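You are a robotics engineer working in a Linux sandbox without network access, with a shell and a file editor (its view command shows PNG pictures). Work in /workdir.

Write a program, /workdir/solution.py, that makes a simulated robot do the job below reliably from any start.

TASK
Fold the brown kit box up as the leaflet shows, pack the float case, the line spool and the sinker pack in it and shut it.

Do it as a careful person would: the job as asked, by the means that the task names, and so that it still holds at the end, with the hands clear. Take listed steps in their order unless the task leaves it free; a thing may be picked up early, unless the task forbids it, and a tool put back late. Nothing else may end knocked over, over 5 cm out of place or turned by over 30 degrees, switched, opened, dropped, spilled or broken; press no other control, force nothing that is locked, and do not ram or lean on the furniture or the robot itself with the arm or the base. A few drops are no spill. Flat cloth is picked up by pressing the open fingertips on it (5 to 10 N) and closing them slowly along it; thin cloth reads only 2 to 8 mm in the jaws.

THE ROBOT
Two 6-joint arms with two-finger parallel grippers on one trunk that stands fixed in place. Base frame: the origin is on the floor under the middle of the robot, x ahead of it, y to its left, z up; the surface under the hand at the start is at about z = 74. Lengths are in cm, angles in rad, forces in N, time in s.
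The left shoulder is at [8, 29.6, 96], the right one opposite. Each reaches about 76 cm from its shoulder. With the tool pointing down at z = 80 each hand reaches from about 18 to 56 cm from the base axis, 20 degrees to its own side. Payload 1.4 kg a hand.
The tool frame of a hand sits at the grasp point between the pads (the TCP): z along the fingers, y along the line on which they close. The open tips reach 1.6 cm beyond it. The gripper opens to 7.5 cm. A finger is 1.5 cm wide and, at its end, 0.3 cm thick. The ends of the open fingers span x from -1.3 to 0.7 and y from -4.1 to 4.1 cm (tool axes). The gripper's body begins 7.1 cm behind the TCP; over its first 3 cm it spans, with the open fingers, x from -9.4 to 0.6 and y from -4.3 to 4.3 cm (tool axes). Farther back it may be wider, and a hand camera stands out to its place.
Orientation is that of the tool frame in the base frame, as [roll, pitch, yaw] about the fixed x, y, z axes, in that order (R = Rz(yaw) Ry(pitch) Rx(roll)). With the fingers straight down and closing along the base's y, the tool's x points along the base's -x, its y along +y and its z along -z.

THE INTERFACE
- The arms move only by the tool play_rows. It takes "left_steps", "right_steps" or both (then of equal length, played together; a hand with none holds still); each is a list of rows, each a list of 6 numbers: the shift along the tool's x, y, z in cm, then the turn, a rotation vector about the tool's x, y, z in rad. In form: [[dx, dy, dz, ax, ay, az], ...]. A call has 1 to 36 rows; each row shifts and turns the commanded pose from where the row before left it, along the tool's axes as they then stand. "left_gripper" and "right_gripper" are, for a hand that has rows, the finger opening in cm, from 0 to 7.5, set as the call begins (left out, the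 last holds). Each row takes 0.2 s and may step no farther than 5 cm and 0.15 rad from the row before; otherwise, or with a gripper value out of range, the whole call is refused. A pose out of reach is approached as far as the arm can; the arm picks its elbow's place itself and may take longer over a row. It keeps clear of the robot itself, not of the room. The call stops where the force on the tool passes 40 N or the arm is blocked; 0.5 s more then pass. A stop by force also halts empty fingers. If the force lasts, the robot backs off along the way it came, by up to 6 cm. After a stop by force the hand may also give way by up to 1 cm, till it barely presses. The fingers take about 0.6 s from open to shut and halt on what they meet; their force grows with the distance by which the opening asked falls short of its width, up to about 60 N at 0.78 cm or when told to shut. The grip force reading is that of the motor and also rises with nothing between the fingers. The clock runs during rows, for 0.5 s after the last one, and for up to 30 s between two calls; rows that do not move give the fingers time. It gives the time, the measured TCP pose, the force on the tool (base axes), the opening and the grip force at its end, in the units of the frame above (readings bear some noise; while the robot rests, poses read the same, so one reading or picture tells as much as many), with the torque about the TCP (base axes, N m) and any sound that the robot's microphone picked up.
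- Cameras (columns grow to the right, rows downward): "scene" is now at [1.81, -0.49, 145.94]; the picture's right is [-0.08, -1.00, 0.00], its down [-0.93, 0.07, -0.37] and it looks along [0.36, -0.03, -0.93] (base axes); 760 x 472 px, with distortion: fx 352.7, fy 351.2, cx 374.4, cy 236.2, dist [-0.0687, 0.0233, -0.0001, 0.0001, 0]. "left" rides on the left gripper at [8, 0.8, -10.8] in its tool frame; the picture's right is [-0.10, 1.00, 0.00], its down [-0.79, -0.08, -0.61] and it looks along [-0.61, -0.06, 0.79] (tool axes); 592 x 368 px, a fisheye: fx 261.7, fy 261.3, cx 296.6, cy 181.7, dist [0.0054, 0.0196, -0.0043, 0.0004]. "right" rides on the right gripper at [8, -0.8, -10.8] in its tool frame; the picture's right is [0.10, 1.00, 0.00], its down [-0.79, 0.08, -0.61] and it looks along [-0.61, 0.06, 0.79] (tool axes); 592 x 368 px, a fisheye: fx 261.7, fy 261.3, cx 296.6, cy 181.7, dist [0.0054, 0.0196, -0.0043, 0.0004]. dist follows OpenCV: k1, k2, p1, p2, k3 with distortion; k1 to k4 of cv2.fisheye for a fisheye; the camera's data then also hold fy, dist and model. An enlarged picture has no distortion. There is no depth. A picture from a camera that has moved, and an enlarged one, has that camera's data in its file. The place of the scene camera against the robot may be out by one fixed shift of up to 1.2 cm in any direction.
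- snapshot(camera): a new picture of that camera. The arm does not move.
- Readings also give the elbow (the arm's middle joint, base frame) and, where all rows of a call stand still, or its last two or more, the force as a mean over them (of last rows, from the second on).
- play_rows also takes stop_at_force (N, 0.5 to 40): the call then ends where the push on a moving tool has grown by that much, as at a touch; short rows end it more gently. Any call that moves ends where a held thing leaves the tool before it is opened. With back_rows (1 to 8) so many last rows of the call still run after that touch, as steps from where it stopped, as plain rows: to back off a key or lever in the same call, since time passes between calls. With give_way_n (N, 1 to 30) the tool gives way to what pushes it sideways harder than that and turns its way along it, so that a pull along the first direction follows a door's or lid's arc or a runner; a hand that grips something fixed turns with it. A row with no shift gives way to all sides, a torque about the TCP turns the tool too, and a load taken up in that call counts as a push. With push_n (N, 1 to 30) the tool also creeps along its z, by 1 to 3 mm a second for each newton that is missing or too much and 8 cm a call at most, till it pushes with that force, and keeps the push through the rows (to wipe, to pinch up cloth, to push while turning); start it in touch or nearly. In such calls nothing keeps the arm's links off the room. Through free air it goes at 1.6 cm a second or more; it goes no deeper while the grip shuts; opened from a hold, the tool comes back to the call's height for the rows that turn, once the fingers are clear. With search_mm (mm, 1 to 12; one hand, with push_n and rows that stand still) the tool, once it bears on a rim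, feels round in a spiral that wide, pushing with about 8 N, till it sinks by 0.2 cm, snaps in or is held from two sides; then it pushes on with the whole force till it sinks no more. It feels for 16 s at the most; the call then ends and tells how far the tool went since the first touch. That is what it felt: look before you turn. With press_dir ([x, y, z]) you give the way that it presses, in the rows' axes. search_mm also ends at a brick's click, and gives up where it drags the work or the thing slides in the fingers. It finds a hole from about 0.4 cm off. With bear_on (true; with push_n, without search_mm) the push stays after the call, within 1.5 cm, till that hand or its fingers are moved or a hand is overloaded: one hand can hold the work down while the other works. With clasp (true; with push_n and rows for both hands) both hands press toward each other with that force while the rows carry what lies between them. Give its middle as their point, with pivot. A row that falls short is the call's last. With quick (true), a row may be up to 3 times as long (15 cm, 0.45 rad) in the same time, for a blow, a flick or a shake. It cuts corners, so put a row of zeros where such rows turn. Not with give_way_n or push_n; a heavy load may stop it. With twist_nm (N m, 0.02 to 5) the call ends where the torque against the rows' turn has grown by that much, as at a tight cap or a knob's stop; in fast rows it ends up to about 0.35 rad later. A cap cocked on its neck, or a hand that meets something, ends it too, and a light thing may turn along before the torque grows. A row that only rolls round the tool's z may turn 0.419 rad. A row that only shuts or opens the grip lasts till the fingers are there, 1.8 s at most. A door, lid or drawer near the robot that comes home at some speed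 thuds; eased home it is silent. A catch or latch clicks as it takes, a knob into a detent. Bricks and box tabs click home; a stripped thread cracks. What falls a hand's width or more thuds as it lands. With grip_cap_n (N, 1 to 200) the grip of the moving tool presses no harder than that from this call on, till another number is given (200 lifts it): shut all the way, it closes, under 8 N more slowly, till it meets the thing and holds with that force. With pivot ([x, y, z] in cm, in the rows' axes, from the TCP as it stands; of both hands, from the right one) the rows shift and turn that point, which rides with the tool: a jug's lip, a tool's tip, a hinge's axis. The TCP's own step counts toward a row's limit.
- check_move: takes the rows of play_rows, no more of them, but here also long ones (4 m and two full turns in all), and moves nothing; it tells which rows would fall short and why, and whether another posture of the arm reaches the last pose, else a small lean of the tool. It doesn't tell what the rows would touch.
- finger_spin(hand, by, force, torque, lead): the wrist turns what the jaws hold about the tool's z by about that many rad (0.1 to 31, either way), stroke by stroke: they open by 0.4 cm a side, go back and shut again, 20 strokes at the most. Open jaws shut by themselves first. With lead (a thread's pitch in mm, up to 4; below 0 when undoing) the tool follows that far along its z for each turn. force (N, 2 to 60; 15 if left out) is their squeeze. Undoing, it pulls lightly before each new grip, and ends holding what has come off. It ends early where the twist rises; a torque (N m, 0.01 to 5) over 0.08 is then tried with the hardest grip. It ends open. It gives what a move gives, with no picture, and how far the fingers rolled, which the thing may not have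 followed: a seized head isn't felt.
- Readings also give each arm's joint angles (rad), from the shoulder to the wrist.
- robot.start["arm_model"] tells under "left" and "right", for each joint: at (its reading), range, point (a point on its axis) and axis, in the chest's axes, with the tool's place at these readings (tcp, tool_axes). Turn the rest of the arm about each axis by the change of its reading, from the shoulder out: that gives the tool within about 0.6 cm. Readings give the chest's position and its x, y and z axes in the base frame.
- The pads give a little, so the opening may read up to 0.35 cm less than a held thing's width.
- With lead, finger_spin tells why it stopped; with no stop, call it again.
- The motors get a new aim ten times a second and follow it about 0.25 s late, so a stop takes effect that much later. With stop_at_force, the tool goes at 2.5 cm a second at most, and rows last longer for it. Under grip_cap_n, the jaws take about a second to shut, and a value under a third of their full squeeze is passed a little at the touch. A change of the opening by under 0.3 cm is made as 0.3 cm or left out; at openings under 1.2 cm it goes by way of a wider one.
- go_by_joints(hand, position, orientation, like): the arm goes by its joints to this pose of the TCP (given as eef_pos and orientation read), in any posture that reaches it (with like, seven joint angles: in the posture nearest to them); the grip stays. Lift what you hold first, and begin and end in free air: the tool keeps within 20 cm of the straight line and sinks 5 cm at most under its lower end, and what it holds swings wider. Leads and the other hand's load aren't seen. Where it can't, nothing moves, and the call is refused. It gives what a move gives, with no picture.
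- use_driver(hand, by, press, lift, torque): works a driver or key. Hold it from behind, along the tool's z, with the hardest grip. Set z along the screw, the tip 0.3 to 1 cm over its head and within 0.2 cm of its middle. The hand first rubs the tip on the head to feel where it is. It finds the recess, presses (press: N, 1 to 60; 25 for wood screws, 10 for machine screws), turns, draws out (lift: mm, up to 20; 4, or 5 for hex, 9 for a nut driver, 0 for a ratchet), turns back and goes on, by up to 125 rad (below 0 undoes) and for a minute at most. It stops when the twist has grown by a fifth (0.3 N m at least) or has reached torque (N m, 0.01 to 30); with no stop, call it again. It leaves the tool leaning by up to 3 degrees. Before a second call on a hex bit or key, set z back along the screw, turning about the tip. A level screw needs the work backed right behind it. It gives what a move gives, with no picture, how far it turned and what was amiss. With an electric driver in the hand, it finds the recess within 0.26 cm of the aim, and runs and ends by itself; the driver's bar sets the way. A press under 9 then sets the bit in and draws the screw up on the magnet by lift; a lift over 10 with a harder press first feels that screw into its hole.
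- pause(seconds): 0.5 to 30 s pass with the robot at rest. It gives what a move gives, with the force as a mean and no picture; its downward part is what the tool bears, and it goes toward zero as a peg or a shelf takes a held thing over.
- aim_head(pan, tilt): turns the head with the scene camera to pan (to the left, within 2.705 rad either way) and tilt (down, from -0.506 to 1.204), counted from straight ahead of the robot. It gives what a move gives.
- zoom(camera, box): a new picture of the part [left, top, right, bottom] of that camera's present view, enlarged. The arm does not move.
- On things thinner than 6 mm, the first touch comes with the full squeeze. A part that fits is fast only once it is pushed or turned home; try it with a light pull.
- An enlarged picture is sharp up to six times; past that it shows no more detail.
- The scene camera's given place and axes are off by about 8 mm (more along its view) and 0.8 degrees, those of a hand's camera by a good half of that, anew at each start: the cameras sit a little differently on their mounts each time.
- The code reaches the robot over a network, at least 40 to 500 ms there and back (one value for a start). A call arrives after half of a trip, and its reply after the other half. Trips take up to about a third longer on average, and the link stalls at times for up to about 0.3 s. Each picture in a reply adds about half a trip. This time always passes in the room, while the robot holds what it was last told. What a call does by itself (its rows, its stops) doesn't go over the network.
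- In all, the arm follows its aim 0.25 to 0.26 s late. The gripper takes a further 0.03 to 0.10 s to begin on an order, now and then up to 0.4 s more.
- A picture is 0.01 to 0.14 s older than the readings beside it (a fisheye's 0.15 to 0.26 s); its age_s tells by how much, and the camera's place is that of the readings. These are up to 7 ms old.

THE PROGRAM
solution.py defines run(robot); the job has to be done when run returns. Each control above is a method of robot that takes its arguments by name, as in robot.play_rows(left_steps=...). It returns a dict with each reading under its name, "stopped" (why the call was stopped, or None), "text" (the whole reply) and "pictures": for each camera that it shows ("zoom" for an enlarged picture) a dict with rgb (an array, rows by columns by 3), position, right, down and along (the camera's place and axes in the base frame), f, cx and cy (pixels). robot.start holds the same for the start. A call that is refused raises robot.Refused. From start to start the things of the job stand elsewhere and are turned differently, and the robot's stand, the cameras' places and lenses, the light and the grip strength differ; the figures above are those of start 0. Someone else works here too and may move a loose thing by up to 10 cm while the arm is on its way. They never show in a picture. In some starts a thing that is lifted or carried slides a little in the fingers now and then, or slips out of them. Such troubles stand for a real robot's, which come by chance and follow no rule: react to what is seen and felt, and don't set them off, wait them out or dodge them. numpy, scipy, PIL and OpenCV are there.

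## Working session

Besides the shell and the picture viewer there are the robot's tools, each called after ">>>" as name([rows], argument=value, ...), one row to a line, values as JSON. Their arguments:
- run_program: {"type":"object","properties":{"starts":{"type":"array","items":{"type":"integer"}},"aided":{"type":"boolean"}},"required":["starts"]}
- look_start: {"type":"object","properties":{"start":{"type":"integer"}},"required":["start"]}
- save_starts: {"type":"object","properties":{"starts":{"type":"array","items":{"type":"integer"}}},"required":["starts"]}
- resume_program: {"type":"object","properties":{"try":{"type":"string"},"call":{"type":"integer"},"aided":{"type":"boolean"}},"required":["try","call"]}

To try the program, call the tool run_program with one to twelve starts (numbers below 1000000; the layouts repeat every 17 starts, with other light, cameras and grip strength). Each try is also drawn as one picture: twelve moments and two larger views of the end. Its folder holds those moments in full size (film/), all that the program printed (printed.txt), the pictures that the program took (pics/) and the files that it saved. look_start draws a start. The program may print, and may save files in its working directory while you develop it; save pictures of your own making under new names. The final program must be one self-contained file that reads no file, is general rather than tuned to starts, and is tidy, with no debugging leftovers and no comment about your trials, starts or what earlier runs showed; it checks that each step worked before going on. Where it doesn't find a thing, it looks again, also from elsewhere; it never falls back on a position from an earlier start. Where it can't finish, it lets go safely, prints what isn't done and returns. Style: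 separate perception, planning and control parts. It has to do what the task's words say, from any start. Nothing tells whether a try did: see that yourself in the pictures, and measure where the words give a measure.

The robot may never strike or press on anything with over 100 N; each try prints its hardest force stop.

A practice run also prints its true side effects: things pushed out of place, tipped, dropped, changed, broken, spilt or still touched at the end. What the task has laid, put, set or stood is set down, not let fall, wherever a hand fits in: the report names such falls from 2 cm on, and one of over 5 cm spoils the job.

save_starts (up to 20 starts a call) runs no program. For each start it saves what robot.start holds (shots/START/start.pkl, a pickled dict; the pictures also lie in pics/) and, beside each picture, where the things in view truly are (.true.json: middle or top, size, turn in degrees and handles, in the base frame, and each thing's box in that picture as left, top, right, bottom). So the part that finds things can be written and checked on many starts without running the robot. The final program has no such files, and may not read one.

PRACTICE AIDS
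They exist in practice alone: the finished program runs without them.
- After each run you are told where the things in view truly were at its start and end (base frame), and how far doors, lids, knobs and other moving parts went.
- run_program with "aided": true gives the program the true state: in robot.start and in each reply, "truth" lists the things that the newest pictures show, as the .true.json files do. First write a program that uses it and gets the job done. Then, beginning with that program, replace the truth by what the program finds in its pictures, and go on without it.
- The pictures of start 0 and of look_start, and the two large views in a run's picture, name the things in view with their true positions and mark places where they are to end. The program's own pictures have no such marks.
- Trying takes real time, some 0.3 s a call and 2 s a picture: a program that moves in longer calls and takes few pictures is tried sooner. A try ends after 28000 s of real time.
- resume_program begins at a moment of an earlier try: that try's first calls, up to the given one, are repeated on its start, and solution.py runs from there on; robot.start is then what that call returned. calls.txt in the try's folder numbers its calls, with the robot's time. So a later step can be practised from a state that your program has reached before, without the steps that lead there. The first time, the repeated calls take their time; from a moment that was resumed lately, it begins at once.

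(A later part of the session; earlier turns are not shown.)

```bash
cd /workdir && sed -n 1,450p src/e_plan.py
```

```text
# ======================================================================================
# Planning: reach and clearance
# ======================================================================================

PLATE_X, PLATE_Z = 16.8, (79.5, 89)                # the front and the span in height of the plate that carries the arms
FINGER = np.array([(0, 0.2, 1.2), (0.2, 0.4, -0.6), (-2.3, 0.2, -0.6), (0.2, 0.8, -2.4), (-2, 0.7, -2.4), (-4.1, 0.2, -2.4),
                   (0.2, 1.4, -4.8), (-3, 1.4, -4.8), (-6.5, 0.2, -4.8)])
HAND = np.array([(x, y, z, 1.0) for x in (-8.4, -5.7, -3.1, -0.4) for y in (-3.3, 0, 3.3) for z in (-8.1, -10.5)]
                + [(8, 0, -10.8, 2.0), (5.5, 0, -12.5, 1.3), (2.5, 0, -12.5, 1.3), (-4.4, 0, -13, 3.5), (-4.4, 0, -16.6, 4.3)])
PARKED = {hand: (vec(24, 42 * s, 100), frame(-UP, vec(-1, 0, 0))) for hand, s in zip(HANDS, (1, -1))}
NO_LOAD = np.zeros((0, 3))
NO_BOX = Box((0, 0, 0), np.eye(3))                 # stands in for the box till it is found
IMPOSSIBLE = 9.0
PINNING = 21                                       # N with which a hand holds the box down
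LEAST_LIFT = 8                                     # the lid's angle from which a finger gets under the flap
CARRIED = {"back": 0, "lid": 20, "flap": 32}       # the lid's posture while the flap serves as a handle
LOWERED = {"back": 0, "lid": 4, "flap": 44}
TRAY = {**LOWERED, "side+": 82, "side-": 82, "front ear+": 85, "front ear-": 85}
FRONT_HELD = {"front": 8, "top": 14, "inner": 14}  # the front's postures while a hand pinches the inner wall
FRONT_UP = {"front": 91, "top": 8, "inner": 8}
FRONT_LET_GO = {"front": 55, "top": 7, "inner": 7}
FRONT_SPRUNG = {"front": 53, "top": 53, "inner": 41}
FRONT_DONE = {"front": 90, "top": 80, "inner": 100, "side+": 89, "side-": 89, "front ear+": 90, "front ear-": 90}
BACK_UP = {"back": 92, "lid": 0, "flap": -10}      # the lid's postures while the back wall and the flap are folded
BACK_LET_GO = {"back": 45, "lid": 12, "flap": 0}
BACK_REST = {"back": 35, "lid": 16, "flap": 0}
FLAP_OVER = {"back": 28, "lid": 4, "flap": 128}
PITCH = 10
SIDE_REST = 83                                     # to which a folded side wall springs back
UPRIGHT = 92                                       # a side wall that is held so stops the front wall
SIDE = {1: "side+", -1: "side-"}


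def overfold(panel):
    """How far a hand turns a panel for it to spring back to about a right angle."""
    return {"side": 144, "front ear": 144, "back ear": 156, "wing": 162}[panel[:-1]]


class Stance:
    """An arm with its tool at a pose, as a set of balls: the fingers, what they carry, the hand, the arm."""

    LOW = slice(-7)        # the balls that come near the table and the things on it

    def __init__(self, kinematics, pose, opening=0.3, touching=(), load=NO_LOAD):
        self.kinematics, self.pose, self.opening, self.touching, self.load = kinematics, pose, opening, touching, load
        self.joints, self.room = kinematics.solve(pose)
        self.slack = 1.0 if touching else 0.0      # fingers at work may come this much nearer to the other panels

    def balls(self):
        shoulder, elbow, wrist, motor = self.kinematics.chain(self.joints)[1][1:5]
        finger = FINGER + (0, self.opening / 2, 0)
        on_tool = np.vstack([finger, finger * (1, -1, 1), self.load, HAND[:, :3]])
        centres = np.vstack([self.pose[0] + on_tool @ self.pose[1].T, motor,
                             np.linspace(wrist, elbow, 6), np.linspace(elbow, shoulder, 5)[1:4]])
        return centres, np.r_[[0.4] * (2 * len(FINGER) + len(self.load)), HAND[:, 3], 5.4, 4.8, 3.8, 3.8, 4.0, 5.0, 5.8, 4.5, 4.2, 4.2]

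    def from_plate(self):
        """The gaps between the plate that carries the arms and the balls up to the wrist."""
        centres, radii = (part[self.LOW] for part in self.balls)
        ahead = centres[:, 0] - PLATE_X - max(0, self.kinematics.drift[0])
        return np.hypot(np.maximum(ahead, 0), centres[:, 2] - np.clip(centres[:, 2], *PLATE_Z)) - 1.2 - radii

    def allowed(self):
        """Whether the robot takes this pose as an aim."""
        return self.room > 0 and self.from_plate().min() > -0.7

    def weak(self):
        """Whether the arm cannot pin a thing down with the whole force."""
        return not Stance(self.kinematics, self.kinematics.pushing(self.pose, -PINNING * UP)).allowed()


class Room:
    """The table, what lies on it, and the arms above it."""

    def __init__(self, kinematics, table):
        self.kinematics, self.table, self.items = kinematics, table, {}
        self.loads = dict.fromkeys(HANDS, NO_LOAD)
        self.whim, self.dice = 0.0, np.random.default_rng(0)      # how much chance has to say in the choice of places

    def stance(self, hand, pose, opening=0.3, *touching):
        return Stance(self.kinematics[hand], pose, opening, touching, self.loads[hand])

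    def holding(self, grip, box):
        also = {"front": ("top", "inner", "front ear+", "front ear-"), "wing": ("flap",)}.get(grip.panel.rstrip("+-"), ())
        return self.stance(grip.hand, grip.pose(box), 0.3, grip.panel, *also)

    def reaching(self, grip, box, steep, back=0.0):
        return self.stance(grip.hand, backed(grip.steep(box, steep), back), grip.opening(steep), grip.panel)

    def within_reach(self, hand, pose):
        stance = self.stance(hand, pose)
        return stance.room > 0.03 and stance.from_plate().min() > 0

    def crowding(self, box):
        """How near the box comes to the items, the leaflet, the robot and the table's edge: 0 is clear, 1 is in touch."""
        gap = min((box.distance(item.outline()).min() for item in self.items.values()), default=9)
        corners = np.vstack(box.solids())
        plate = np.maximum(corners[:, 0] - PLATE_X, PLATE_Z[0] - corners[:, 2]).min()
        return max(0.0, 1 - min(gap, plate, self.table.clearance(corners).min()) / 3, 1 - (box.origin[0] - self.table.edge - 3) / 5)

    def strain(self, box, stance, beside=None, berth=2):
        """How tight a stance is: 0 is easy and `berth` clear of all things, 1 is at a limit or in touch with something."""
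        worst = 1 - stance.room / 0.2
        if worst >= 1:
            return worst
        centres, radii = stance.balls
        near, fingers = centres[stance.LOW], 2 * len(FINGER)
        height, free = near[:, 2] - TABLE_Z, fingers if stance.touching else 0
        gaps = self.table.clearance(near)
        gaps[free:] = np.minimum(gaps, height)[free:]
        for item in self.items.values():
            if item.name not in stance.touching:
                gaps = np.minimum(gaps, item.distance(near))
        gaps = np.minimum(gaps, np.r_[box.distance(near[:fingers], stance.touching) + stance.slack, box.distance(near[fingers:])])
        worst = max(worst, 1 - min((gaps - radii[stance.LOW]).min(), stance.from_plate().min()) / berth)
        if beside is not None:
            others, other_radii = beside.balls
            apart = np.linalg.norm(centres[:, None] - others, axis=2) - radii[:, None] - other_radii
            worst = max(worst, 1 - (apart.min() - 1) / 4)
        return max(worst, 0.0)

    def worst(self, moments):
        """The cost of the tightest of several (box, stance[, the other arm's stance]) moments; after failures tighter ones pass."""
        worst = 0.0
        for moment in moments:
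            worst = max(worst, self.strain(*moment))
            if worst > min(1, 0.9 + self.whim / 10):
                return IMPOSSIBLE
        return worst + 2 * worst ** 3 + 20 * max(0, worst - 0.85)


def sweep(kinematics, a, b, step=3.5):
    """Poses from `a` (left out) to `b` along which the joints turn evenly."""
    qa, qb = kinematics.solve(a)[0], kinematics.solve(b)[0]
    n = max(1, int(np.ceil(max(abs(qb - qa).max() / 0.11, np.linalg.norm(b[0] - a[0]) / step))))
    return [kinematics.pose(qa + (qb - qa) * i / n) for i in range(1, n)] + [b]


def route(room, box, hand, a, b, opening, beside):
    """Poses that take a hand from `a` to `b` through free air."""
    kinematics, rng = room.kinematics[hand], np.random.default_rng(0)

    def strain(pose):
        stance = room.stance(hand, pose, opening)
        stance.room *= 2.5
        return room.strain(box, stance, beside, berth=5)

    def exits(end):
        """Short straight moves away from an end of the route that are no tighter than the end."""
        limit, found = max(0.5, strain(end) + 0.1), [[]]
        for way in (UP, -end[1][:, 2]):
            line = list(itertools.takewhile(lambda pose: strain(pose) < limit,
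                                            (shifted(end, way * 3 * i) for i in range(1, 8))))
            found += [line[:n] for n in (1, 2, 4, 7) if n <= len(line)]
        return found

    def tightness(i, j):
        poses = sweep(kinematics, stops[i], stops[j])[:-1]
        strains = list(itertools.takewhile(lambda value: value < 0.9, (strain(poses[k]) for k in rng.permutation(len(poses)))))
        return max(strains, default=0) if len(strains) == len(poses) else 1

    outs, backs = exits(a), exits(b)
    stops = [([a] + out)[-1] for out in outs] + [([b] + back)[-1] for back in backs]
    ends = np.array([kinematics.solve(pose)[0] for pose in (a, b)])
    detours = [shifted(pose, height * UP) for pose in stops for height in (8, 16)] + [PARKED[hand]]
    detours += [kinematics.pose(rng.dirichlet((1, 1)) @ ends + rng.normal(0, 0.45, 6)) for _ in range(100)]
    stops += [pose for pose in detours if strain(pose) < 0.25][:50]
    joints, points = np.array([kinematics.solve(pose)[0] for pose in stops]), np.array([pose[0] for pose in stops])
    source, sink = len(stops), len(stops) + 1
    rows = np.full((sink + 1, sink + 1), np.inf)
    rows[:source, :source] = 6 + np.maximum(abs(joints[:, None] - joints).max(2) / 0.11, np.linalg.norm(points[:, None] - points, axis=2) / 3.5)
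    rows[source, :len(outs)] = [1 + len(out) for out in outs]
    rows[len(outs):len(outs) + len(backs), sink] = [1 + len(back) for back in backs]
    checked = set()
    for _ in range(600):
        before, way = dijkstra(rows, indices=source, return_predecessors=True)[1], [sink]
        if before[sink] < 0:
            break
        while before[way[0]] != source:
            way.insert(0, before[way[0]])
        legs = list(zip(way, way[1:-1]))
        if checked.issuperset(legs):
            out, back = outs[way[0]], backs[way[-2] - len(outs)]
            return out + [pose for i, j in legs for pose in sweep(kinematics, stops[i], stops[j])] + back[-2::-1] + [b] * bool(back)
        for leg in set(legs) - checked:
            checked.add(leg)
            tight = tightness(*leg)
            rows[leg] += np.inf if tight >= 0.9 else 150 * max(0, tight - 0.35)
    raise Trouble(f"no free way for the {hand} hand")


def cheapest(options, rate, what=None):
    """The (cost, option) of least total, from (cost, option) pairs and a rating that adds to the cost."""
    best = (IMPOSSIBLE, None)
    for cost, option in sorted(options, key=lambda pair: pair[0]):
        if cost >= best[0]:
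            break
        best = min(best, (cost + rate(option), option), key=lambda pair: pair[0])
    if what and best[1] is None:
        raise NoWay(f"no way to {what}")
    return best


# ======================================================================================
# Planning: grips on the box
# ======================================================================================

class Grip:
    """Jaws on the two faces of a panel.  They come over the free edge at `edge` (flat blank's u, v),
    which faces `outward`, lean by `lean` along that edge, and reach `depth` into the panel."""

    EDGES = {"side": (13.77, 0, 1, 0), "front ear": (13.6, -11.3, 1, 0), "back ear": (13.6, 11.3, 1, 0),
             "wing": (10.7, 27.05, 0, 1), "flap": (0, 33.0, 0, 1), "inner": (0, -18.93, 0, -1), "front": (0, -13.25, 0, -1)}

    def __init__(self, hand, panel, along, lean, facing, depth=2.3):
        self.hand, self.panel, self.along, self.lean, self.facing, self.depth = hand, panel, along, lean, facing, depth
        u, v, *outward = vec(*self.EDGES[panel.rstrip("+-")]) * np.tile((-1 if panel[-1] == "-" else 1, 1), 2)
        self.outward = vec(*outward, 0)
        self.sideways = cross(self.outward, UP)
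        self.edge = vec(u, v, CARD / 2 + 0.34 * (panel == "front")) + along * self.sideways
        self.R = frame(-self.outward * cosd(lean) - self.sideways * sind(lean), self.sideways * facing)

    def pose(self, box):
        shift, R = box.place(self.panel)
        return tool_at(shift + R @ (self.edge - self.depth * self.outward), R @ self.R)

    def settle(self, box, pose):
        """Note where on the panel the jaws have really closed."""
        shift, R = box.place(self.panel)
        tip, fingers = R.T @ (pose[0] + 1.6 * pose[1][:, 2] - shift), R.T @ pose[1][:, 2]
        self.edge = vec(*tip[:2], self.edge[2]) + self.depth * self.outward
        self.R = rot(UP * np.arctan2(cross(self.R[:, 2], fingers)[2], self.R[:, 2] @ fingers)) @ self.R

    @staticmethod
    def opening(steep):
        return 7.5 if steep > 10 else 4.0

    def steep(self, box, by):
        """The pose with the open jaws round the edge, the hand standing `by` degrees steeper than the panel."""
        if self.sideways @ PANELS[self.panel][2]:
            return self.pose(box.folded({self.panel: box.angles[self.panel] + by}))
        shift, R = box.place(self.panel)
        Q = R @ turn(cross(self.outward, UP), by)
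        return tool_at(shift + R @ self.edge + Q @ (UP * by / 35 - self.depth * self.outward), Q @ self.R)


def orientations(leans=(-40, -20, 0, 20, 40), rolls=range(0, 360, 45)):
    """(cost, rotation) pairs of a hand that points more or less down."""
    for ahead, left, roll in itertools.product(leans, leans, rolls):
        down = -vec(np.tan(np.radians(ahead)), np.tan(np.radians(left)), 1)
        yield np.hypot(ahead, left) / 80, frame(down, vec(cosd(roll), sind(roll), 0))


class Press:
    """Shut fingertips that pin the box to the table, at the spot (u, v)."""

    def __init__(self, hand, R, spot):
        self.hand, self.R, self.spot = hand, R, spot
        self.on_tool = vec(0.05 - 0.5 * np.clip(R[2, 0] * 12, -1, 1), -0.3 * np.clip(R[2, 1] * 12, -1, 1), 1.6)

    @classmethod
    def options(cls, hand, spots):
        return [(cost + abs(spot[0]) / 20, cls(hand, R, spot)) for cost, R in orientations() for spot in spots]

    def pose(self, box, height=CARD):
        return tool_at(box.point(*self.spot, height), self.R, self.on_tool)

    def stance(self, room, box, height=CARD):
        stance = room.stance(self.hand, self.pose(box, height), 0, "base", *(("front", "top", "inner") * (self.spot[1] < -8)))
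        stance.slack = 0.0
        return stance


class Fork:
    """A hand on the box's middle line whose jaws close along v; it leans by `lean` toward +u."""

    def __init__(self, hand, lean, facing):
        self.hand, self.lean, self.facing = hand, lean, facing

    @classmethod
    def options(cls, hand, box):
        """The hand's camera is on the robot's side."""
        return [(abs(lean) / 50, cls(hand, lean, -np.sign(box.R[0, 0]))) for lean in range(-40, 41, 10)]

    def on_tool(self, toward_lid):
        """The lower corner of a fingertip that stands so far from the middle of the jaws."""
        return vec(0.05 + 0.5 * np.clip(self.lean * self.facing / 4, -1, 1), -self.facing * toward_lid, 1.6)

    def pose(self, box, point, tilt, toward_lid):
        """The pose with that fingertip at `point`, the hand tilted toward the front by `tilt`."""
        across = box.way(1, 0, 0)
        R = turn(across, tilt) @ frame(box.way(-sind(self.lean), 0, -cosd(self.lean)), across * self.facing)
        return tool_at(point, R, self.on_tool(toward_lid))


class Push:
    """Shut fingertips on the table that push the flat blank by a cut edge."""

    MIDDLE, RADIUS = vec(0, 6.3, 0), 17        # of the blank's friction on the table
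    EDGES = ([(s * u, v, -90 * s) for s in (1, -1) for u, v in ((13.6, -10), (13.77, -2), (13.77, 6), (12.55, 23))]
             + [(u, v, facing) for u in (-5, 0, 5) for v, facing in ((33, 0), (-19.1, 180))])       # u, v, and where it faces, from v

    def __init__(self, edge, fork, tilt):
        self.edge, self.fork, self.tilt, self.on_tool = edge, fork, tilt, fork.on_tool(-0.3)

    @classmethod
    def options(cls, edge):
        return [(abs(lean) / 100 + tilt / 100, cls(edge, Fork(hand, lean, facing), tilt))
                for hand in HANDS for lean in (-30, -15, 0, 15, 30) for facing in (1, -1) for tilt in (5, 25)]

    @classmethod
    def effect(cls, box, edge, length):
        """Where the blank comes to lie when an edge is pushed by this much."""
        inward = turn(UP, edge[2]) @ vec(0, -1, 0)
        spin = cross(vec(*edge[:2], 0) - cls.MIDDLE, inward)[2] / cls.RADIUS
        travel = length / (1 + spin ** 2)
        half = rot(UP * spin * travel / cls.RADIUS / 2)
        return box.moved(half @ box.way(*inward) * travel, half @ half, box.point(*cls.MIDDLE))

    def pose(self, box, off=0.0, height=0.0):
        facing = box.moved(R=turn(UP, self.edge[2]))
        return self.fork.pose(facing, box.point(*self.edge[:2], height) + facing.way(0, off, 0), self.tilt, -0.3)

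    def moments(self, room, box, place):
        for state, off, height in ((box, 1.5, 0), (place, 0, 0), (box, 1.5, 4), (place, 1, 4)):
            yield state, room.stance(self.fork.hand, self.pose(state, off, height), 0, *CREASES)


class LidLift:
    """Raises the lid of the flat blank by friction, with the outer finger's pad against the flap's cut edge."""

    OPENING, TOP, LET_GO = 3.0, 44, 18

    def __init__(self, fork):
        self.fork, self.on_tool = fork, fork.on_tool(self.OPENING / 2)

    @staticmethod
    def bent(box, angle):
        return box.folded({"back": 5 * sind(3 * angle), "lid": angle, "flap": 0.1 * angle})

    def pose(self, box, angle, beyond=0.0, height=0.0):
        point = self.bent(box, angle).on_panel("flap", 0, 33.0 + beyond, 0)
        return self.fork.pose(box, point + height * UP, 0.8 * angle - 7, self.OPENING / 2)

    def moments(self, room, box):
        for angle, height in ((self.TOP, 0), (0, 5), (0, 0), (self.TOP / 2, 0)):
            yield self.bent(box, angle), room.stance(self.fork.hand, self.pose(box, angle, height=height), self.OPENING, "flap"), None


class RollOver:
    """Rolls the inner wall over with one finger, while the other finger comes to back the front wall.

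    The jaws then narrow, so that the finger bears near the wall's top and the top's crease gives before that of the inner wall."""

    OPENING, NARROW = 4.2, 2.2
    TILT, GAP = 50, 2.75       # the hand's tilt and opening when a pad presses on the wall's top
    ROLLED = 22                # the top's angle from which the wall has been rolled over before
    STAGES = {"front": (90, 90, 90), "top": (5, 30, 58), "inner": (5, 15, 30)}

    def __init__(self, fork, side):
        self.fork, self.u, self.on_tool = fork, 2.0 * side, fork.on_tool(self.OPENING / 2 + 0.2)

    @classmethod
    def bent(cls, box, stage):
        """From the box as it stands (0), by the upright front wall (1), to the level inner wall (3)."""
        return box.folded({name: np.interp(stage, range(4), (box.angles[name], *angles)) for name, angles in cls.STAGES.items()})

    def pose(self, box, stage, off=0.0):
        point = self.bent(box, stage).on_panel("inner", self.u, -17.0, -off)
        return self.fork.pose(box, point, np.interp(stage, (1, 3), (45, 30)), self.OPENING / 2 + 0.2)

    def force(self, box, stage):
        normal = self.bent(box, stage).place("inner")[1][:, 2]
        return np.interp(stage, range(4), (0.5, 4, 8, 8)) * normal + box.way(0, np.interp(stage, (2, 3), (0, 3)), 0)

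    def astride(self, box, tilt, height, opening, front=90):
        """The outer fingertip stands on the front wall."""
        return self.fork.pose(box, box.folded({"front": front}).on_panel("front", self.u, -8.0 - height, 0), tilt, -opening / 2)

    def catching(self, box, front):
        """The open jaws reach round an inner wall that has been rolled over before and has sprung back."""
        return self.astride(box, 45, 3.9, 7.5, front)

    def moments(self, room, box, beside=None):
        hand, walls = self.fork.hand, ("inner", "top", "front")
        yield box.folded(FRONT_DONE), room.stance(hand, self.astride(box, 0, 2.3, 3.5), 3.5, *walls), beside
        yield box.folded(FRONT_DONE), room.stance(hand, self.astride(box, self.TILT, 2.6, self.GAP), self.GAP, *walls), beside
        for stage, off in ((0, 3), (1, 0), (3, 0))[2 * (box.angles["top"] > self.ROLLED):]:
            yield self.bent(box, stage), room.stance(hand, self.pose(box, stage, off), self.OPENING, *walls), beside


class Shutting:
    """One hand's open jaws sweep the lid over and end astride its hinge, where they back the box.
    The other hand's shut fingertips first back the front wall, and then tuck the flap in."""

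    TILT, SPREAD, RAISED = 65, 29, 64      # the hand's greatest tilt; the lid's angles with the jaws spread, and for tucking
    AJAR = 2.8                             # the opening with which the fingertips stand on either side of the lid's crease
    TUCKED = {"back": 90, "lid": 76, "flap": 108}

    def __init__(self, pusher, tucker):
        self.pusher, self.tucker = pusher, tucker
        self.on_pusher, self.on_tucker = pusher.on_tool(-3.9), tucker.on_tool(0.3)

    @classmethod
    def raising(cls, fork, box, off=0.0, opening=AJAR):
        """The lower fingertip stands `off` behind the upright back wall."""
        return fork.pose(box, box.point(0, 8.3 + off, 3.3), -cls.TILT, opening / 2)

    @staticmethod
    def pushing(fork, box, lid):
        """The lower fingertip stands on the upright back wall, and the upper one on the lid."""
        tilt = max(35, np.degrees(np.arccos(0.876 * sind(lid))))
        point = box.folded({"back": 90, "lid": lid}).on_panel("lid", 0, 13.26 + 7.65 * cosd(tilt) / sind(lid), 0)
        return fork.pose(box, point, -tilt, -3.9)

    @staticmethod
    def overhang(box):
        """How far behind the back wall's place the jaws are clear of the leaning lid."""
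        lid_end = box.local(box.on_panel("lid", 0, 28.55))[1]
        return max(7.0, lid_end - 8.3 - np.interp(box.angles["back"] + box.angles["lid"], (35, 60), (2.5, 5)))

    @staticmethod
    def backing(fork, box, off=0.0):
        return fork.pose(box, box.point(0, -8.35 - off, 3.7), 45, 0.3)

    @staticmethod
    def tucking(fork, box, off=0.0):
        return fork.pose(box, box.on_panel("flap", 0, 31.4, -off), 45, 0.3)

    @staticmethod
    def pressing(fork, box, height):
        return fork.pose(box, box.point(0, -5.8, 5.4 + height), 30, 0)

    @classmethod
    def pusher_moments(cls, room, box, fork):
        for lid in (cls.SPREAD, cls.RAISED, 88):
            yield (box.folded({"back": 90, "lid": lid}),
                   room.stance(fork.hand, cls.pushing(fork, box, lid), 7.5, "lid", "back", "back ear+", "back ear-"))
        yield box, room.stance(fork.hand, cls.raising(fork, box, cls.overhang(box)), cls.AJAR, "lid")

    @classmethod
    def tucker_moments(cls, room, box, fork):
        raised, tucked = box.folded({"back": 90, "lid": cls.RAISED}), box.folded(cls.TUCKED)
        for state, pose in ((raised, cls.backing(fork, box, 2)), (raised, cls.tucking(fork, raised, 2)), (tucked, cls.tucking(fork, tucked))):
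            yield state, room.stance(fork.hand, pose, 0, "flap", "front", "top", "inner", "front ear+", "front ear-", "lid")


class Pick:
```

```bash
cd /workdir && sed -n 451,900p src/e_plan.py
```

```text
    """Jaws astride an item, turned on it by `roll` and leaning about their own line by `lean`."""

    def __init__(self, hand, roll, lean):
        self.hand, self.roll, self.lean = hand, roll, lean
        self.R = turn(UP, roll) @ frame(vec(sind(lean), 0, -cosd(lean)), vec(-1, 0, 0))

    @classmethod
    def options(cls, name):
        rolls = range(0, 360, 30 if name == "line spool" else 180)
        return [(abs(lean - 5) / 60, cls(hand, roll, lean)) for hand in HANDS for roll in rolls for lean in (-15, 0, 15, 30, 40, 50)]

    def pose(self, item, height=0.0):
        low = 0.4 + 0.7 * abs(sind(self.lean)) - item.size[2] / 2
        return tool_at(item.centre + (low + height) * UP, item.R @ self.R)

    def load(self, item):
        p, R = self.pose(item)
        return (item.outline() - p) @ R

    def stance(self, room, item, height, opening):
        return room.stance(self.hand, self.pose(item, height), opening, item.name, "base")


# ======================================================================================
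# Planning: the steps
# ======================================================================================

def places(room, box, near, shifts=(-9, -6, -3, 0, 3, 6, 9, 12, -12), turns=(0, -15, 15)):
    """(cost, box) pairs of free places on the table round the place `near`."""
    for dx, dy, turned in itertools.product(shifts, shifts, turns):
        place = Box.on_table(near.origin[0] + dx, near.origin[1] + dy, near.yaw + turned, box.angles)
        crowding = room.crowding(place)
        if crowding < 0.8 or dx == dy == turned == 0:
            yield crowding + np.hypot(dx, dy) / 30 + abs(turned) / 100 + room.dice.uniform(0, room.whim), place


def middle(room, box):
    """The place at which both hands reach the box best."""
    return Box.on_table(max(39, room.table.edge + 8), np.clip(box.origin[1], -3, 3), 180 * round(box.yaw / 180))


def lid_hand(box):
    return "right" if box.way(0, 1, 0)[1] < 0 else "left"


def handle_options(hand, steeps=(25, 35)):
    grips = [Grip(hand, "flap", 0, lean, facing) for lean in (-30, -15, 0, 15, 30) for facing in (1, -1)]
    return [(abs(grip.lean) / 50 + abs(steep - 35 * (min(steeps) > 0)) / 60, (grip, steep)) for grip in grips for steep in steeps]


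def rate_taking(room, box, grip, steep):
    return room.worst((box, room.reaching(grip, box, steep, back)) for back in (4, 0))


def plan_handle(room, box):
    """The grip on the flap; where there is a choice, one with which the side walls can then be folded."""
    @functools.cache
    def folding(grip):
        state, cost = box.folded(CARRIED), 0.0
        for side, panel in SIDE.items():
            if state.angles[panel] < 60:
                cost += np.clip(rate_side_wall(room, state, grip, side)[0] - 1.2, 0, 2.5)
                state = state.folded({panel: SIDE_REST})
        return cost

    def rate(option):
        cost = rate_taking(room, box, *option)
        return cost if cost >= IMPOSSIBLE else cost + folding(option[0]) + room.dice.uniform(0, room.whim)

    return cheapest(handle_options(lid_hand(box)), rate, "take the flap")[1]


def plan_front_handle(room, box):
    grips = [(cost, Grip(fork.hand, "front", 0, -fork.lean, -fork.facing, 3.0)) for cost, fork in Fork.options(other(lid_hand(box)), box)]
    return cheapest(grips, lambda grip: room.worst([(box, room.holding(grip, box))]), "take the front wall")[1]


def plan_ear_handle(room, box):
    options = [option for ear in ("back ear+", "back ear-") for option in ear_options(lid_hand(box), ear) if option[1][1] == 0]
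    return cheapest(options, lambda option: rate_taking(room, box, *option), "take a back ear")[1]


def rate_press(room, box, hand, spots, moments, given=None):
    """The cost of a hand's pinning the box down through the other hand's moments, and how it does so."""
    def rate(press):
        stance = press.stance(room, box)
        return room.worst([*((state, stance, beside) for state, beside, _ in moments), (box, press.stance(room, box, 7))]) + 3 * stance.weak()

    cost, press = (0, given) if given else cheapest(Press.options(hand, spots), rate)
    return (cost / 2 if press else IMPOSSIBLE), press


def rate_lid_lift(room, box):
    """The cost, how one hand pins the blank's base down, and how the other lifts its lid."""
    hand = lid_hand(box)
    crowding = max(room.crowding(LidLift.bent(box, angle)) for angle in (20, 32, LidLift.TOP))
    cost, fork = cheapest(Fork.options(hand, box), lambda fork: room.worst(LidLift(fork).moments(room, box)))
    cost += cheapest(handle_options(hand), lambda option: rate_taking(room, box.folded({"lid": 17}), *option))[0]
    if cost >= IMPOSSIBLE or crowding > 0.85:
        return IMPOSSIBLE, None, None
    effort, press = rate_press(room, box, other(hand), [(0, 0)], [next(LidLift(fork).moments(room, box))])
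    return cost + effort, press, LidLift(fork)


def plan_lid_lift(room, box):
    return feasible(rate_lid_lift(room, box), "lift the lid")


def plan_push(room, box):
    """The first of a series of pushes that take the flat blank to where its lid can be lifted, and the place it leads to.

    None means that the blank is best left where it lies."""
    def marks(place):
        return np.r_[place.point(0, 0, 0), place.point(0, 30, 0)]

    def rate(before, edge, after):
        start = Push(edge, Fork("left", 0, 1), 0).pose(before, 1.5)[0]
        if room.crowding(after) > max(0.8, room.crowding(before)) or room.table.margin(start) < 1:
            return IMPOSSIBLE, None
        return cheapest(Push.options(edge), lambda push: room.worst(push.moments(room, before, after)))

    def go_on(spent, before, first):
        for edge, length in itertools.product(Push.EDGES, (2, 4, 6, 9, 12)):
            after = Push.effect(before, edge, length)
            cost = spent + 0.4 + max(0, 31 - after.point(*Push.MIDDLE)[0]) / 8     # from near the robot, no hand pushes it back
            heapq.heappush(queue, (cost + np.linalg.norm(goals - marks(after), axis=1).min() / 12, next(order), cost, before, edge, after, first))

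    least, choice = rate_lid_lift(room, box)[0] - 0.3, None
    spots = places(room, box, middle(room, box), range(-9, 16, 3)) if least > 1 else []
    goals = np.array([marks(place) for _, place in spots if rate_lid_lift(room, place)[0] < 1.3])
    queue, seen, order = [], set(), itertools.count()
    if len(goals):
        go_on(0, box, None)
    while queue and queue[0][0] < least and len(seen) < 150:
        _, _, spent, before, edge, after, first = heapq.heappop(queue)
        cell = tuple(np.round(marks(after) / 2))
        effort, push = (IMPOSSIBLE, None) if cell in seen else rate(before, edge, after)
        if push:
            seen.add(cell)
            spent, first = spent + effort / 5, first or (push, after)
            least, choice = min((least, choice), (spent + rate_lid_lift(room, after)[0], first), key=lambda pair: pair[0])
            go_on(spent, after, first)
    return choice


def rate_side_wall(room, box, handle, side):
    """The cost; where the handle hand shows a side wall to the other hand, and how the two then fold it.

    That is the box's place, the grip, how steeply it is taken, and the box's roll at the begin and end."""
    panel, hand = SIDE[side], other(handle.hand)

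    @functools.cache
    def shown(place, roll, angle):
        state = place.rolled(side, roll).folded({panel: angle})
        holding = room.holding(handle, state)
        return state, holding, max(room.worst([(state, holding)]), IMPOSSIBLE * (room.crowding(state) > 1))

    @functools.cache
    def rate_pose(place, grip, roll, angle, steep, back):
        state, holding, strain = shown(place, roll, angle)
        if strain >= IMPOSSIBLE:
            return IMPOSSIBLE
        stance = room.reaching(grip, state, steep, back) if back or steep else room.holding(grip, state)
        return max(strain, room.worst([(state, stance, holding)]))

    def rate(option):
        place, grip, steep, up, down = option
        worst, begin = 0.0, box.angles[panel]
        for moment in ((down, overfold(panel), 0, 0), (up, begin, steep, 4), (up, begin, steep, 0),
                       ((up + down) / 2, 85, 0, 4), ((up + down) / 2, 85, 0, 0)):
            worst = max(worst, rate_pose(place, grip, *moment))
            if worst >= IMPOSSIBLE:
                break
        return worst

    grips = [Grip(hand, panel, -lean / 10, lean, facing) for lean in (-30, -15, 0, 15, 30) for facing in (1, -1)]
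    options = [(cost + abs(grip.lean) / 100 + (up - down) / 120 + (steep - 35) / 50, (place, grip, steep, up, down))
               for cost, place in places(room, box, middle(room, box)) for grip in grips
               for up, steep in ((15, 35), (15, 45), (30, 45), (45, 45)) for down in (0, -20, -40)]
    return cheapest(options, rate)


def plan_side_wall(room, box, handle, side):
    return feasible(rate_side_wall(room, box, handle, side), "fold the " + SIDE[side])[0]


def ear_options(hand, ear):
    """(cost, (grip, steep)) pairs.  Jaws whose slanted side faces the crease lean away from it, clear of the wall.

    A wing is pinched near its corner, to leave room for the finger between it and the lid."""
    away = PANELS[ear][2] @ Grip(hand, ear, 0, 0, 1).sideways
    if ear.startswith("wing"):
        grips = [(0, Grip(hand, ear, away, 0, -away, 1.6))]
    else:
        grips = [(lean / 100, Grip(hand, ear, 0.2 * away, lean * away, -away, 2.0)) for lean in (0, 15)]
        grips += [(abs(lean - 20) / 100, Grip(hand, ear, 0.5 * away, lean * away, away, 1.7)) for lean in (20, 30, 40)]
    return [(cost + steep / 100, (grip, steep)) for cost, grip in grips for steep in (0, 25)]


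def rolled_in(box, panel, angle):
    """The box with an ear or a wing turned by a hand, which holds a back ear's wall upright meanwhile."""
    return box.folded({panel: angle, **({PANELS[panel][0]: 88} if panel.startswith("back") else {})})


def ear_moments(room, box, grip, steep, beside=None):
    for back in (0, 4):
        yield box, room.reaching(grip, box, steep, back), beside
    for angle in (overfold(grip.panel), 45, 90):
        state = rolled_in(box, grip.panel, angle)
        yield state, room.holding(grip, state), beside


def plan_rolling_in(room, box, handle, ear):
    """Where the handle hand holds the box, and how the other hand rolls an ear or a wing in."""
    found = {}

    def rate(place):
        holding = room.holding(handle, place)
        strain = room.worst([(place, holding)])
        if strain < IMPOSSIBLE:
            cost, found[place] = cheapest(ear_options(other(handle.hand), ear),
                                          lambda option: room.worst(ear_moments(room, place, *option, holding)))
            return strain + cost
        return IMPOSSIBLE

    place = cheapest(places(room, box, middle(room, box), (-6, -3, 0, 3, 6, 9), (0, -15, 15, -30, 30, -45, 45)), rate, "fold the " + ear)[1]
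    return (place, *found[place])


def rate_back_ears(room, box, press=None):
    """The cost, how one hand pins the box down, and the (grip, steep) with which the other rolls each back ear in."""
    hand, total, ways, moments = lid_hand(box), 0.0, {}, []
    beside = press and press.stance(room, box)
    for ear in ("back ear+", "back ear-"):
        if box.angles[ear] < 85:
            cost, ways[ear] = cheapest(ear_options(hand, ear), lambda option: room.worst(ear_moments(room, box, *option, beside)))
            if cost >= IMPOSSIBLE:
                return IMPOSSIBLE, None, None
            total, moments = total + cost, moments + list(ear_moments(room, box, *ways[ear]))
    effort, press = rate_press(room, box, other(hand), [(0, -11.5)], moments, press)
    return total + effort, press, ways


def rate_front(room, box, clamp=None):
    """The cost, the grip on a side wall by which one hand pins the box down, and how the other raises and rolls the front."""
    def lifting(grip):
        for posture in (FRONT_UP, FRONT_HELD, FRONT_LET_GO):
            yield box.folded(posture), room.holding(grip, box.folded(posture)), None
        for back in (4, 0):
            yield box.pitched(PITCH), room.reaching(grip, box.pitched(PITCH), 20, back), None

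    def clamping(grip, moments):
        upright = box.folded({grip.panel: UPRIGHT})
        stances = [room.holding(grip, upright), room.reaching(grip, upright, 0), room.reaching(grip, upright, 0, 4)]
        for stance in stances:
            stance.slack = 0.3
        return stances[0].weak() + room.worst([*((state, stances[0], beside) for state, beside, _ in moments),
                                               *((box, stance) for stance in stances[1:])])

    hand, flat = other(lid_hand(box)), box.angles["front"] < 30
    raised = box.folded(FRONT_LET_GO) if flat else box
    grips = [(abs(lean) / 50, Grip(hand, "inner", 0, lean, facing)) for lean in (-30, -15, 0, 15, 30) for facing in (1, -1)]
    one, grip = cheapest(grips, lambda grip: room.worst(lifting(grip))) if flat else (0, None)
    best = (IMPOSSIBLE, None, None, None)
    for side, panel in SIDE.items():
        if one < IMPOSSIBLE and (not clamp or clamp.panel == panel):
            two, way = cheapest([(cost, RollOver(fork, side)) for cost, fork in Fork.options(hand, box)],
                                lambda way: room.worst(way.moments(room, raised)))
            if way:
                moments = [next(way.moments(room, raised))] + ([next(lifting(grip))] if flat else [])
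                clamps = [(lean / 100 + v / 20, Grip(other(hand), panel, -side * v, -side * lean, facing))
                          for v in (0, 2.5) for lean in (15, 30, 45) for facing in (1, -1)]
                effort, chosen = (0, clamp) if clamp else cheapest(clamps, lambda grip: clamping(grip, moments))
                best = min(best, (one + two + effort, chosen, grip, way), key=lambda rating: rating[0])
    return best


def feasible(rating, what):
    if rating[0] >= IMPOSSIBLE:
        raise NoWay(f"no way to {what}")
    return rating[1:]


def plan_back_ears(room, box, press):
    return feasible(rate_back_ears(room, box, press), "fold the back ears")


def plan_front(room, box, clamp=None):
    return feasible(rate_front(room, box, clamp), "fold the front wall")


def rate_tray(room, place):
    """The cost of folding the back ears and the front wall at a place."""
    cost = rate_back_ears(room, place.folded({"lid": 13, "flap": 20, "side+": 79, "side-": 79}))[0]
    return cost if cost >= IMPOSSIBLE else cost + rate_front(room, place.folded({"back ear+": 90, "back ear-": 90}))[0]


def rest_places(room, box):
    return places(room, box, middle(room, box), (-6, -3, 0, 3, 6, 9), (0, -15, 15, -30, 30))


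def plan_rest_place(room, box, handle):
    """Where the handle hand leaves the box; once its front ears are in, that is a place for the back ears and the front wall."""
    def rate(place):
        cost = room.worst([(place, room.holding(handle, place))])
        return cost + rate_tray(room, place) if cost < IMPOSSIBLE and box.angles["front ear-"] > 60 else cost

    roughly = cheapest(rest_places(room, box), rate, "set the box down")[1]
    return cheapest(places(room, box, roughly, (-1.5, 0, 1.5), (0, -7, 7)), rate)[1] or roughly


def plan_flap_grip(room, box, handle, postures):
    """Where the handle hand holds the box, and how the other hand takes the flap and leads it through some postures."""
    found = {}

    def moments(place, grip, steep, holding):
        for posture in postures:
            yield place.folded(posture), room.holding(grip, place.folded(posture)), holding
        for back in (4, 0):
            yield place, room.reaching(grip, place, steep, back), holding

    def rate(place):
        holding = room.holding(handle, place)
        strain = room.worst([(place, holding)])
        if strain < IMPOSSIBLE:
            options = handle_options(other(handle.hand), (0, 20) if box.angles["back"] + box.angles["lid"] > 40 else (25, 35))
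            cost, found[place] = cheapest(options, lambda option: room.worst(moments(place, *option, holding)))
            return strain + cost
        return IMPOSSIBLE

    place = cheapest(places(room, box, middle(room, box), (-6, -3, 0, 3, 6, 9), (0, -15, 15, -30, 30)), rate, "take the flap")[1]
    return (place, *found[place])


def rate_shutting(room, box):
    one, pusher = cheapest(Fork.options(lid_hand(box), box), lambda fork: room.worst(Shutting.pusher_moments(room, box, fork)))
    two, tucker = cheapest(Fork.options(other(lid_hand(box)), box), lambda fork: room.worst(Shutting.tucker_moments(room, box, fork)))
    return one + two, pusher, tucker


def plan_shutting(room, box):
    return Shutting(*feasible(rate_shutting(room, box), "shut the lid"))


def in_box(name, slot, box, turned):
    return Item(name, *box.point(*slot, 0)[:2], box.yaw + turned, CARD)


def rate_item(room, box, item, lay):
    """The cost, how a hand picks an item, and how it is turned at its goal, which `lay(box, turned)` gives."""
    @functools.cache
    def taking(pick):
        return room.worst((box, pick.stance(room, item, height, 7.5)) for height in (0, 7))

    def rate(option):
        pick, turned = option
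        if taking(pick) >= IMPOSSIBLE:
            return IMPOSSIBLE
        return taking(pick) + room.worst((box, pick.stance(room, lay(box, turned), height, item.size[1] + 0.6)) for height in (0, 7))

    turns = range(0, 360, 180 if item.name == "float case" else 90)
    cost, option = cheapest([(cost, (pick, turned - pick.roll * (item.name == "line spool")))
                             for cost, pick in Pick.options(item.name) for turned in turns], rate)
    return cost, *(option or (None, None))


def plan_item(room, box, item, lay):
    return feasible(rate_item(room, box, item, lay), "move the " + item.name)


def plan_slot(room, box, name, packed):
    """The (u, v) of an item's place in the box, given name -> (u, v, turn) of the items that are in it."""
    def rate(layout):
        return sum(np.linalg.norm(layout[name] - vec(*slot[:2])) / 3 for name, slot in packed.items()) + sum(
            min(3, rate_item(room, box, item, functools.partial(in_box, name, layout[name]))[0]) / (1 + 3 * len(packed))
            for name, item in room.items.items())

    layouts = [(0, {"float case": (0, 3.4 * v), "line spool": (3.5 * u, -2.9 * v), "sinker pack": (-3.5 * u, -2.9 * v)})
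               for u in (1, -1) for v in (1, -1)]
    return min(layouts, key=lambda option: rate(option[1]))[1][name]


def plan_clearing(room, box):
    """name -> (x, y) of a free spot, for the items that leave the box, or the hand at its flap, too little room."""
    def gap(item, *states):
        return min(min(state.distance(item.outline()).min(), item.distance(state.point(0, 35, 0)) - 1) for state in states)

    def best_rest(room):
        return cheapest(rest_places(room, box.folded(TRAY)), functools.partial(rate_tray, room))

    centre = middle(room, box)
    choices = [Box.on_table(centre.origin[0], y, centre.yaw).folded(LOWERED) for y in range(-4, 5, 2)]
    needed = [box, min(choices, key=lambda place: (sum(gap(item, place) < 1.5 for item in room.items.values()), abs(place.origin[1] - box.origin[1])))]
    ideal, rest = best_rest(Room(room.kinematics, room.table))
    if rest and best_rest(room)[0] > ideal + 1:
        needed.append(rest)
    spots = {}
    for name, item in room.items.items():
        if gap(item, *needed) < 1.5:
            moved = [Item(name, *(item.centre[:2] + by), item.yaw) for by in itertools.product(range(-12, 13, 3), range(-24, 25, 3))]
            free = [spot for spot in moved if spot.centre[0] > PLATE_X + 13 and room.table.margin(spot.outline()).min() > 2.5
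                    and gap(spot, *needed) > 4.5 and all(thing is item or thing.distance(spot.outline()).min() > 5 for thing in room.items.values())]
            if free:
                spots[name] = min(free, key=lambda spot: np.linalg.norm(spot.centre - item.centre)).centre[:2]
    return spots


def plan_last_place(room, box, handle):
    """Where the handle hand leaves the box to be packed and shut, well inside the table's edge."""
    def rate(place):
        cost = room.worst([(place, room.holding(handle, place))]) + max(0, room.table.edge + 11 - place.origin[0]) / 8
        return cost if cost >= IMPOSSIBLE else cost + rate_shutting(room, place)[0]

    return cheapest(places(room, box, middle(room, box), (-6, -3, 0, 3, 6), (0, -15, 15)), rate, "set the box down")[1]


def plan_views(room, box, hand, count=7):
    """Tool poses, as unlike one another as can be, from which a hand's camera sees the flat blank."""
    rng, stances = np.random.default_rng(0), []
    for _ in range(500):
        ahead, left, roll = rng.uniform((-1.0, -1.0, 0), (1.0, 1.0, 360))
        R = frame(-vec(ahead, left, 1), vec(cosd(roll), sind(roll), 0))
        along = R @ vec(-0.61, 0, 0.79)
        eye = box.point(*rng.uniform((-8, -10), (8, 22)), 0) - along * rng.uniform(24, 30)
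        stance = room.stance(hand, tool_at(eye, R, Calibration.CAMERA), 7.5)
        if along[2] < -0.55 and stance.pose[0][2] > TABLE_Z + 7 and room.strain(box, stance) < 0.1:
            stances.append(stance)
    chosen = stances[:1]
    while len(chosen) < min(count, len(stances)):
        chosen.append(max(stances, key=lambda s: min(np.linalg.norm(s.joints - t.joints) for t in chosen)))
    return [stance.pose for stance in sorted(chosen, key=lambda stance: stance.joints[5])]
```

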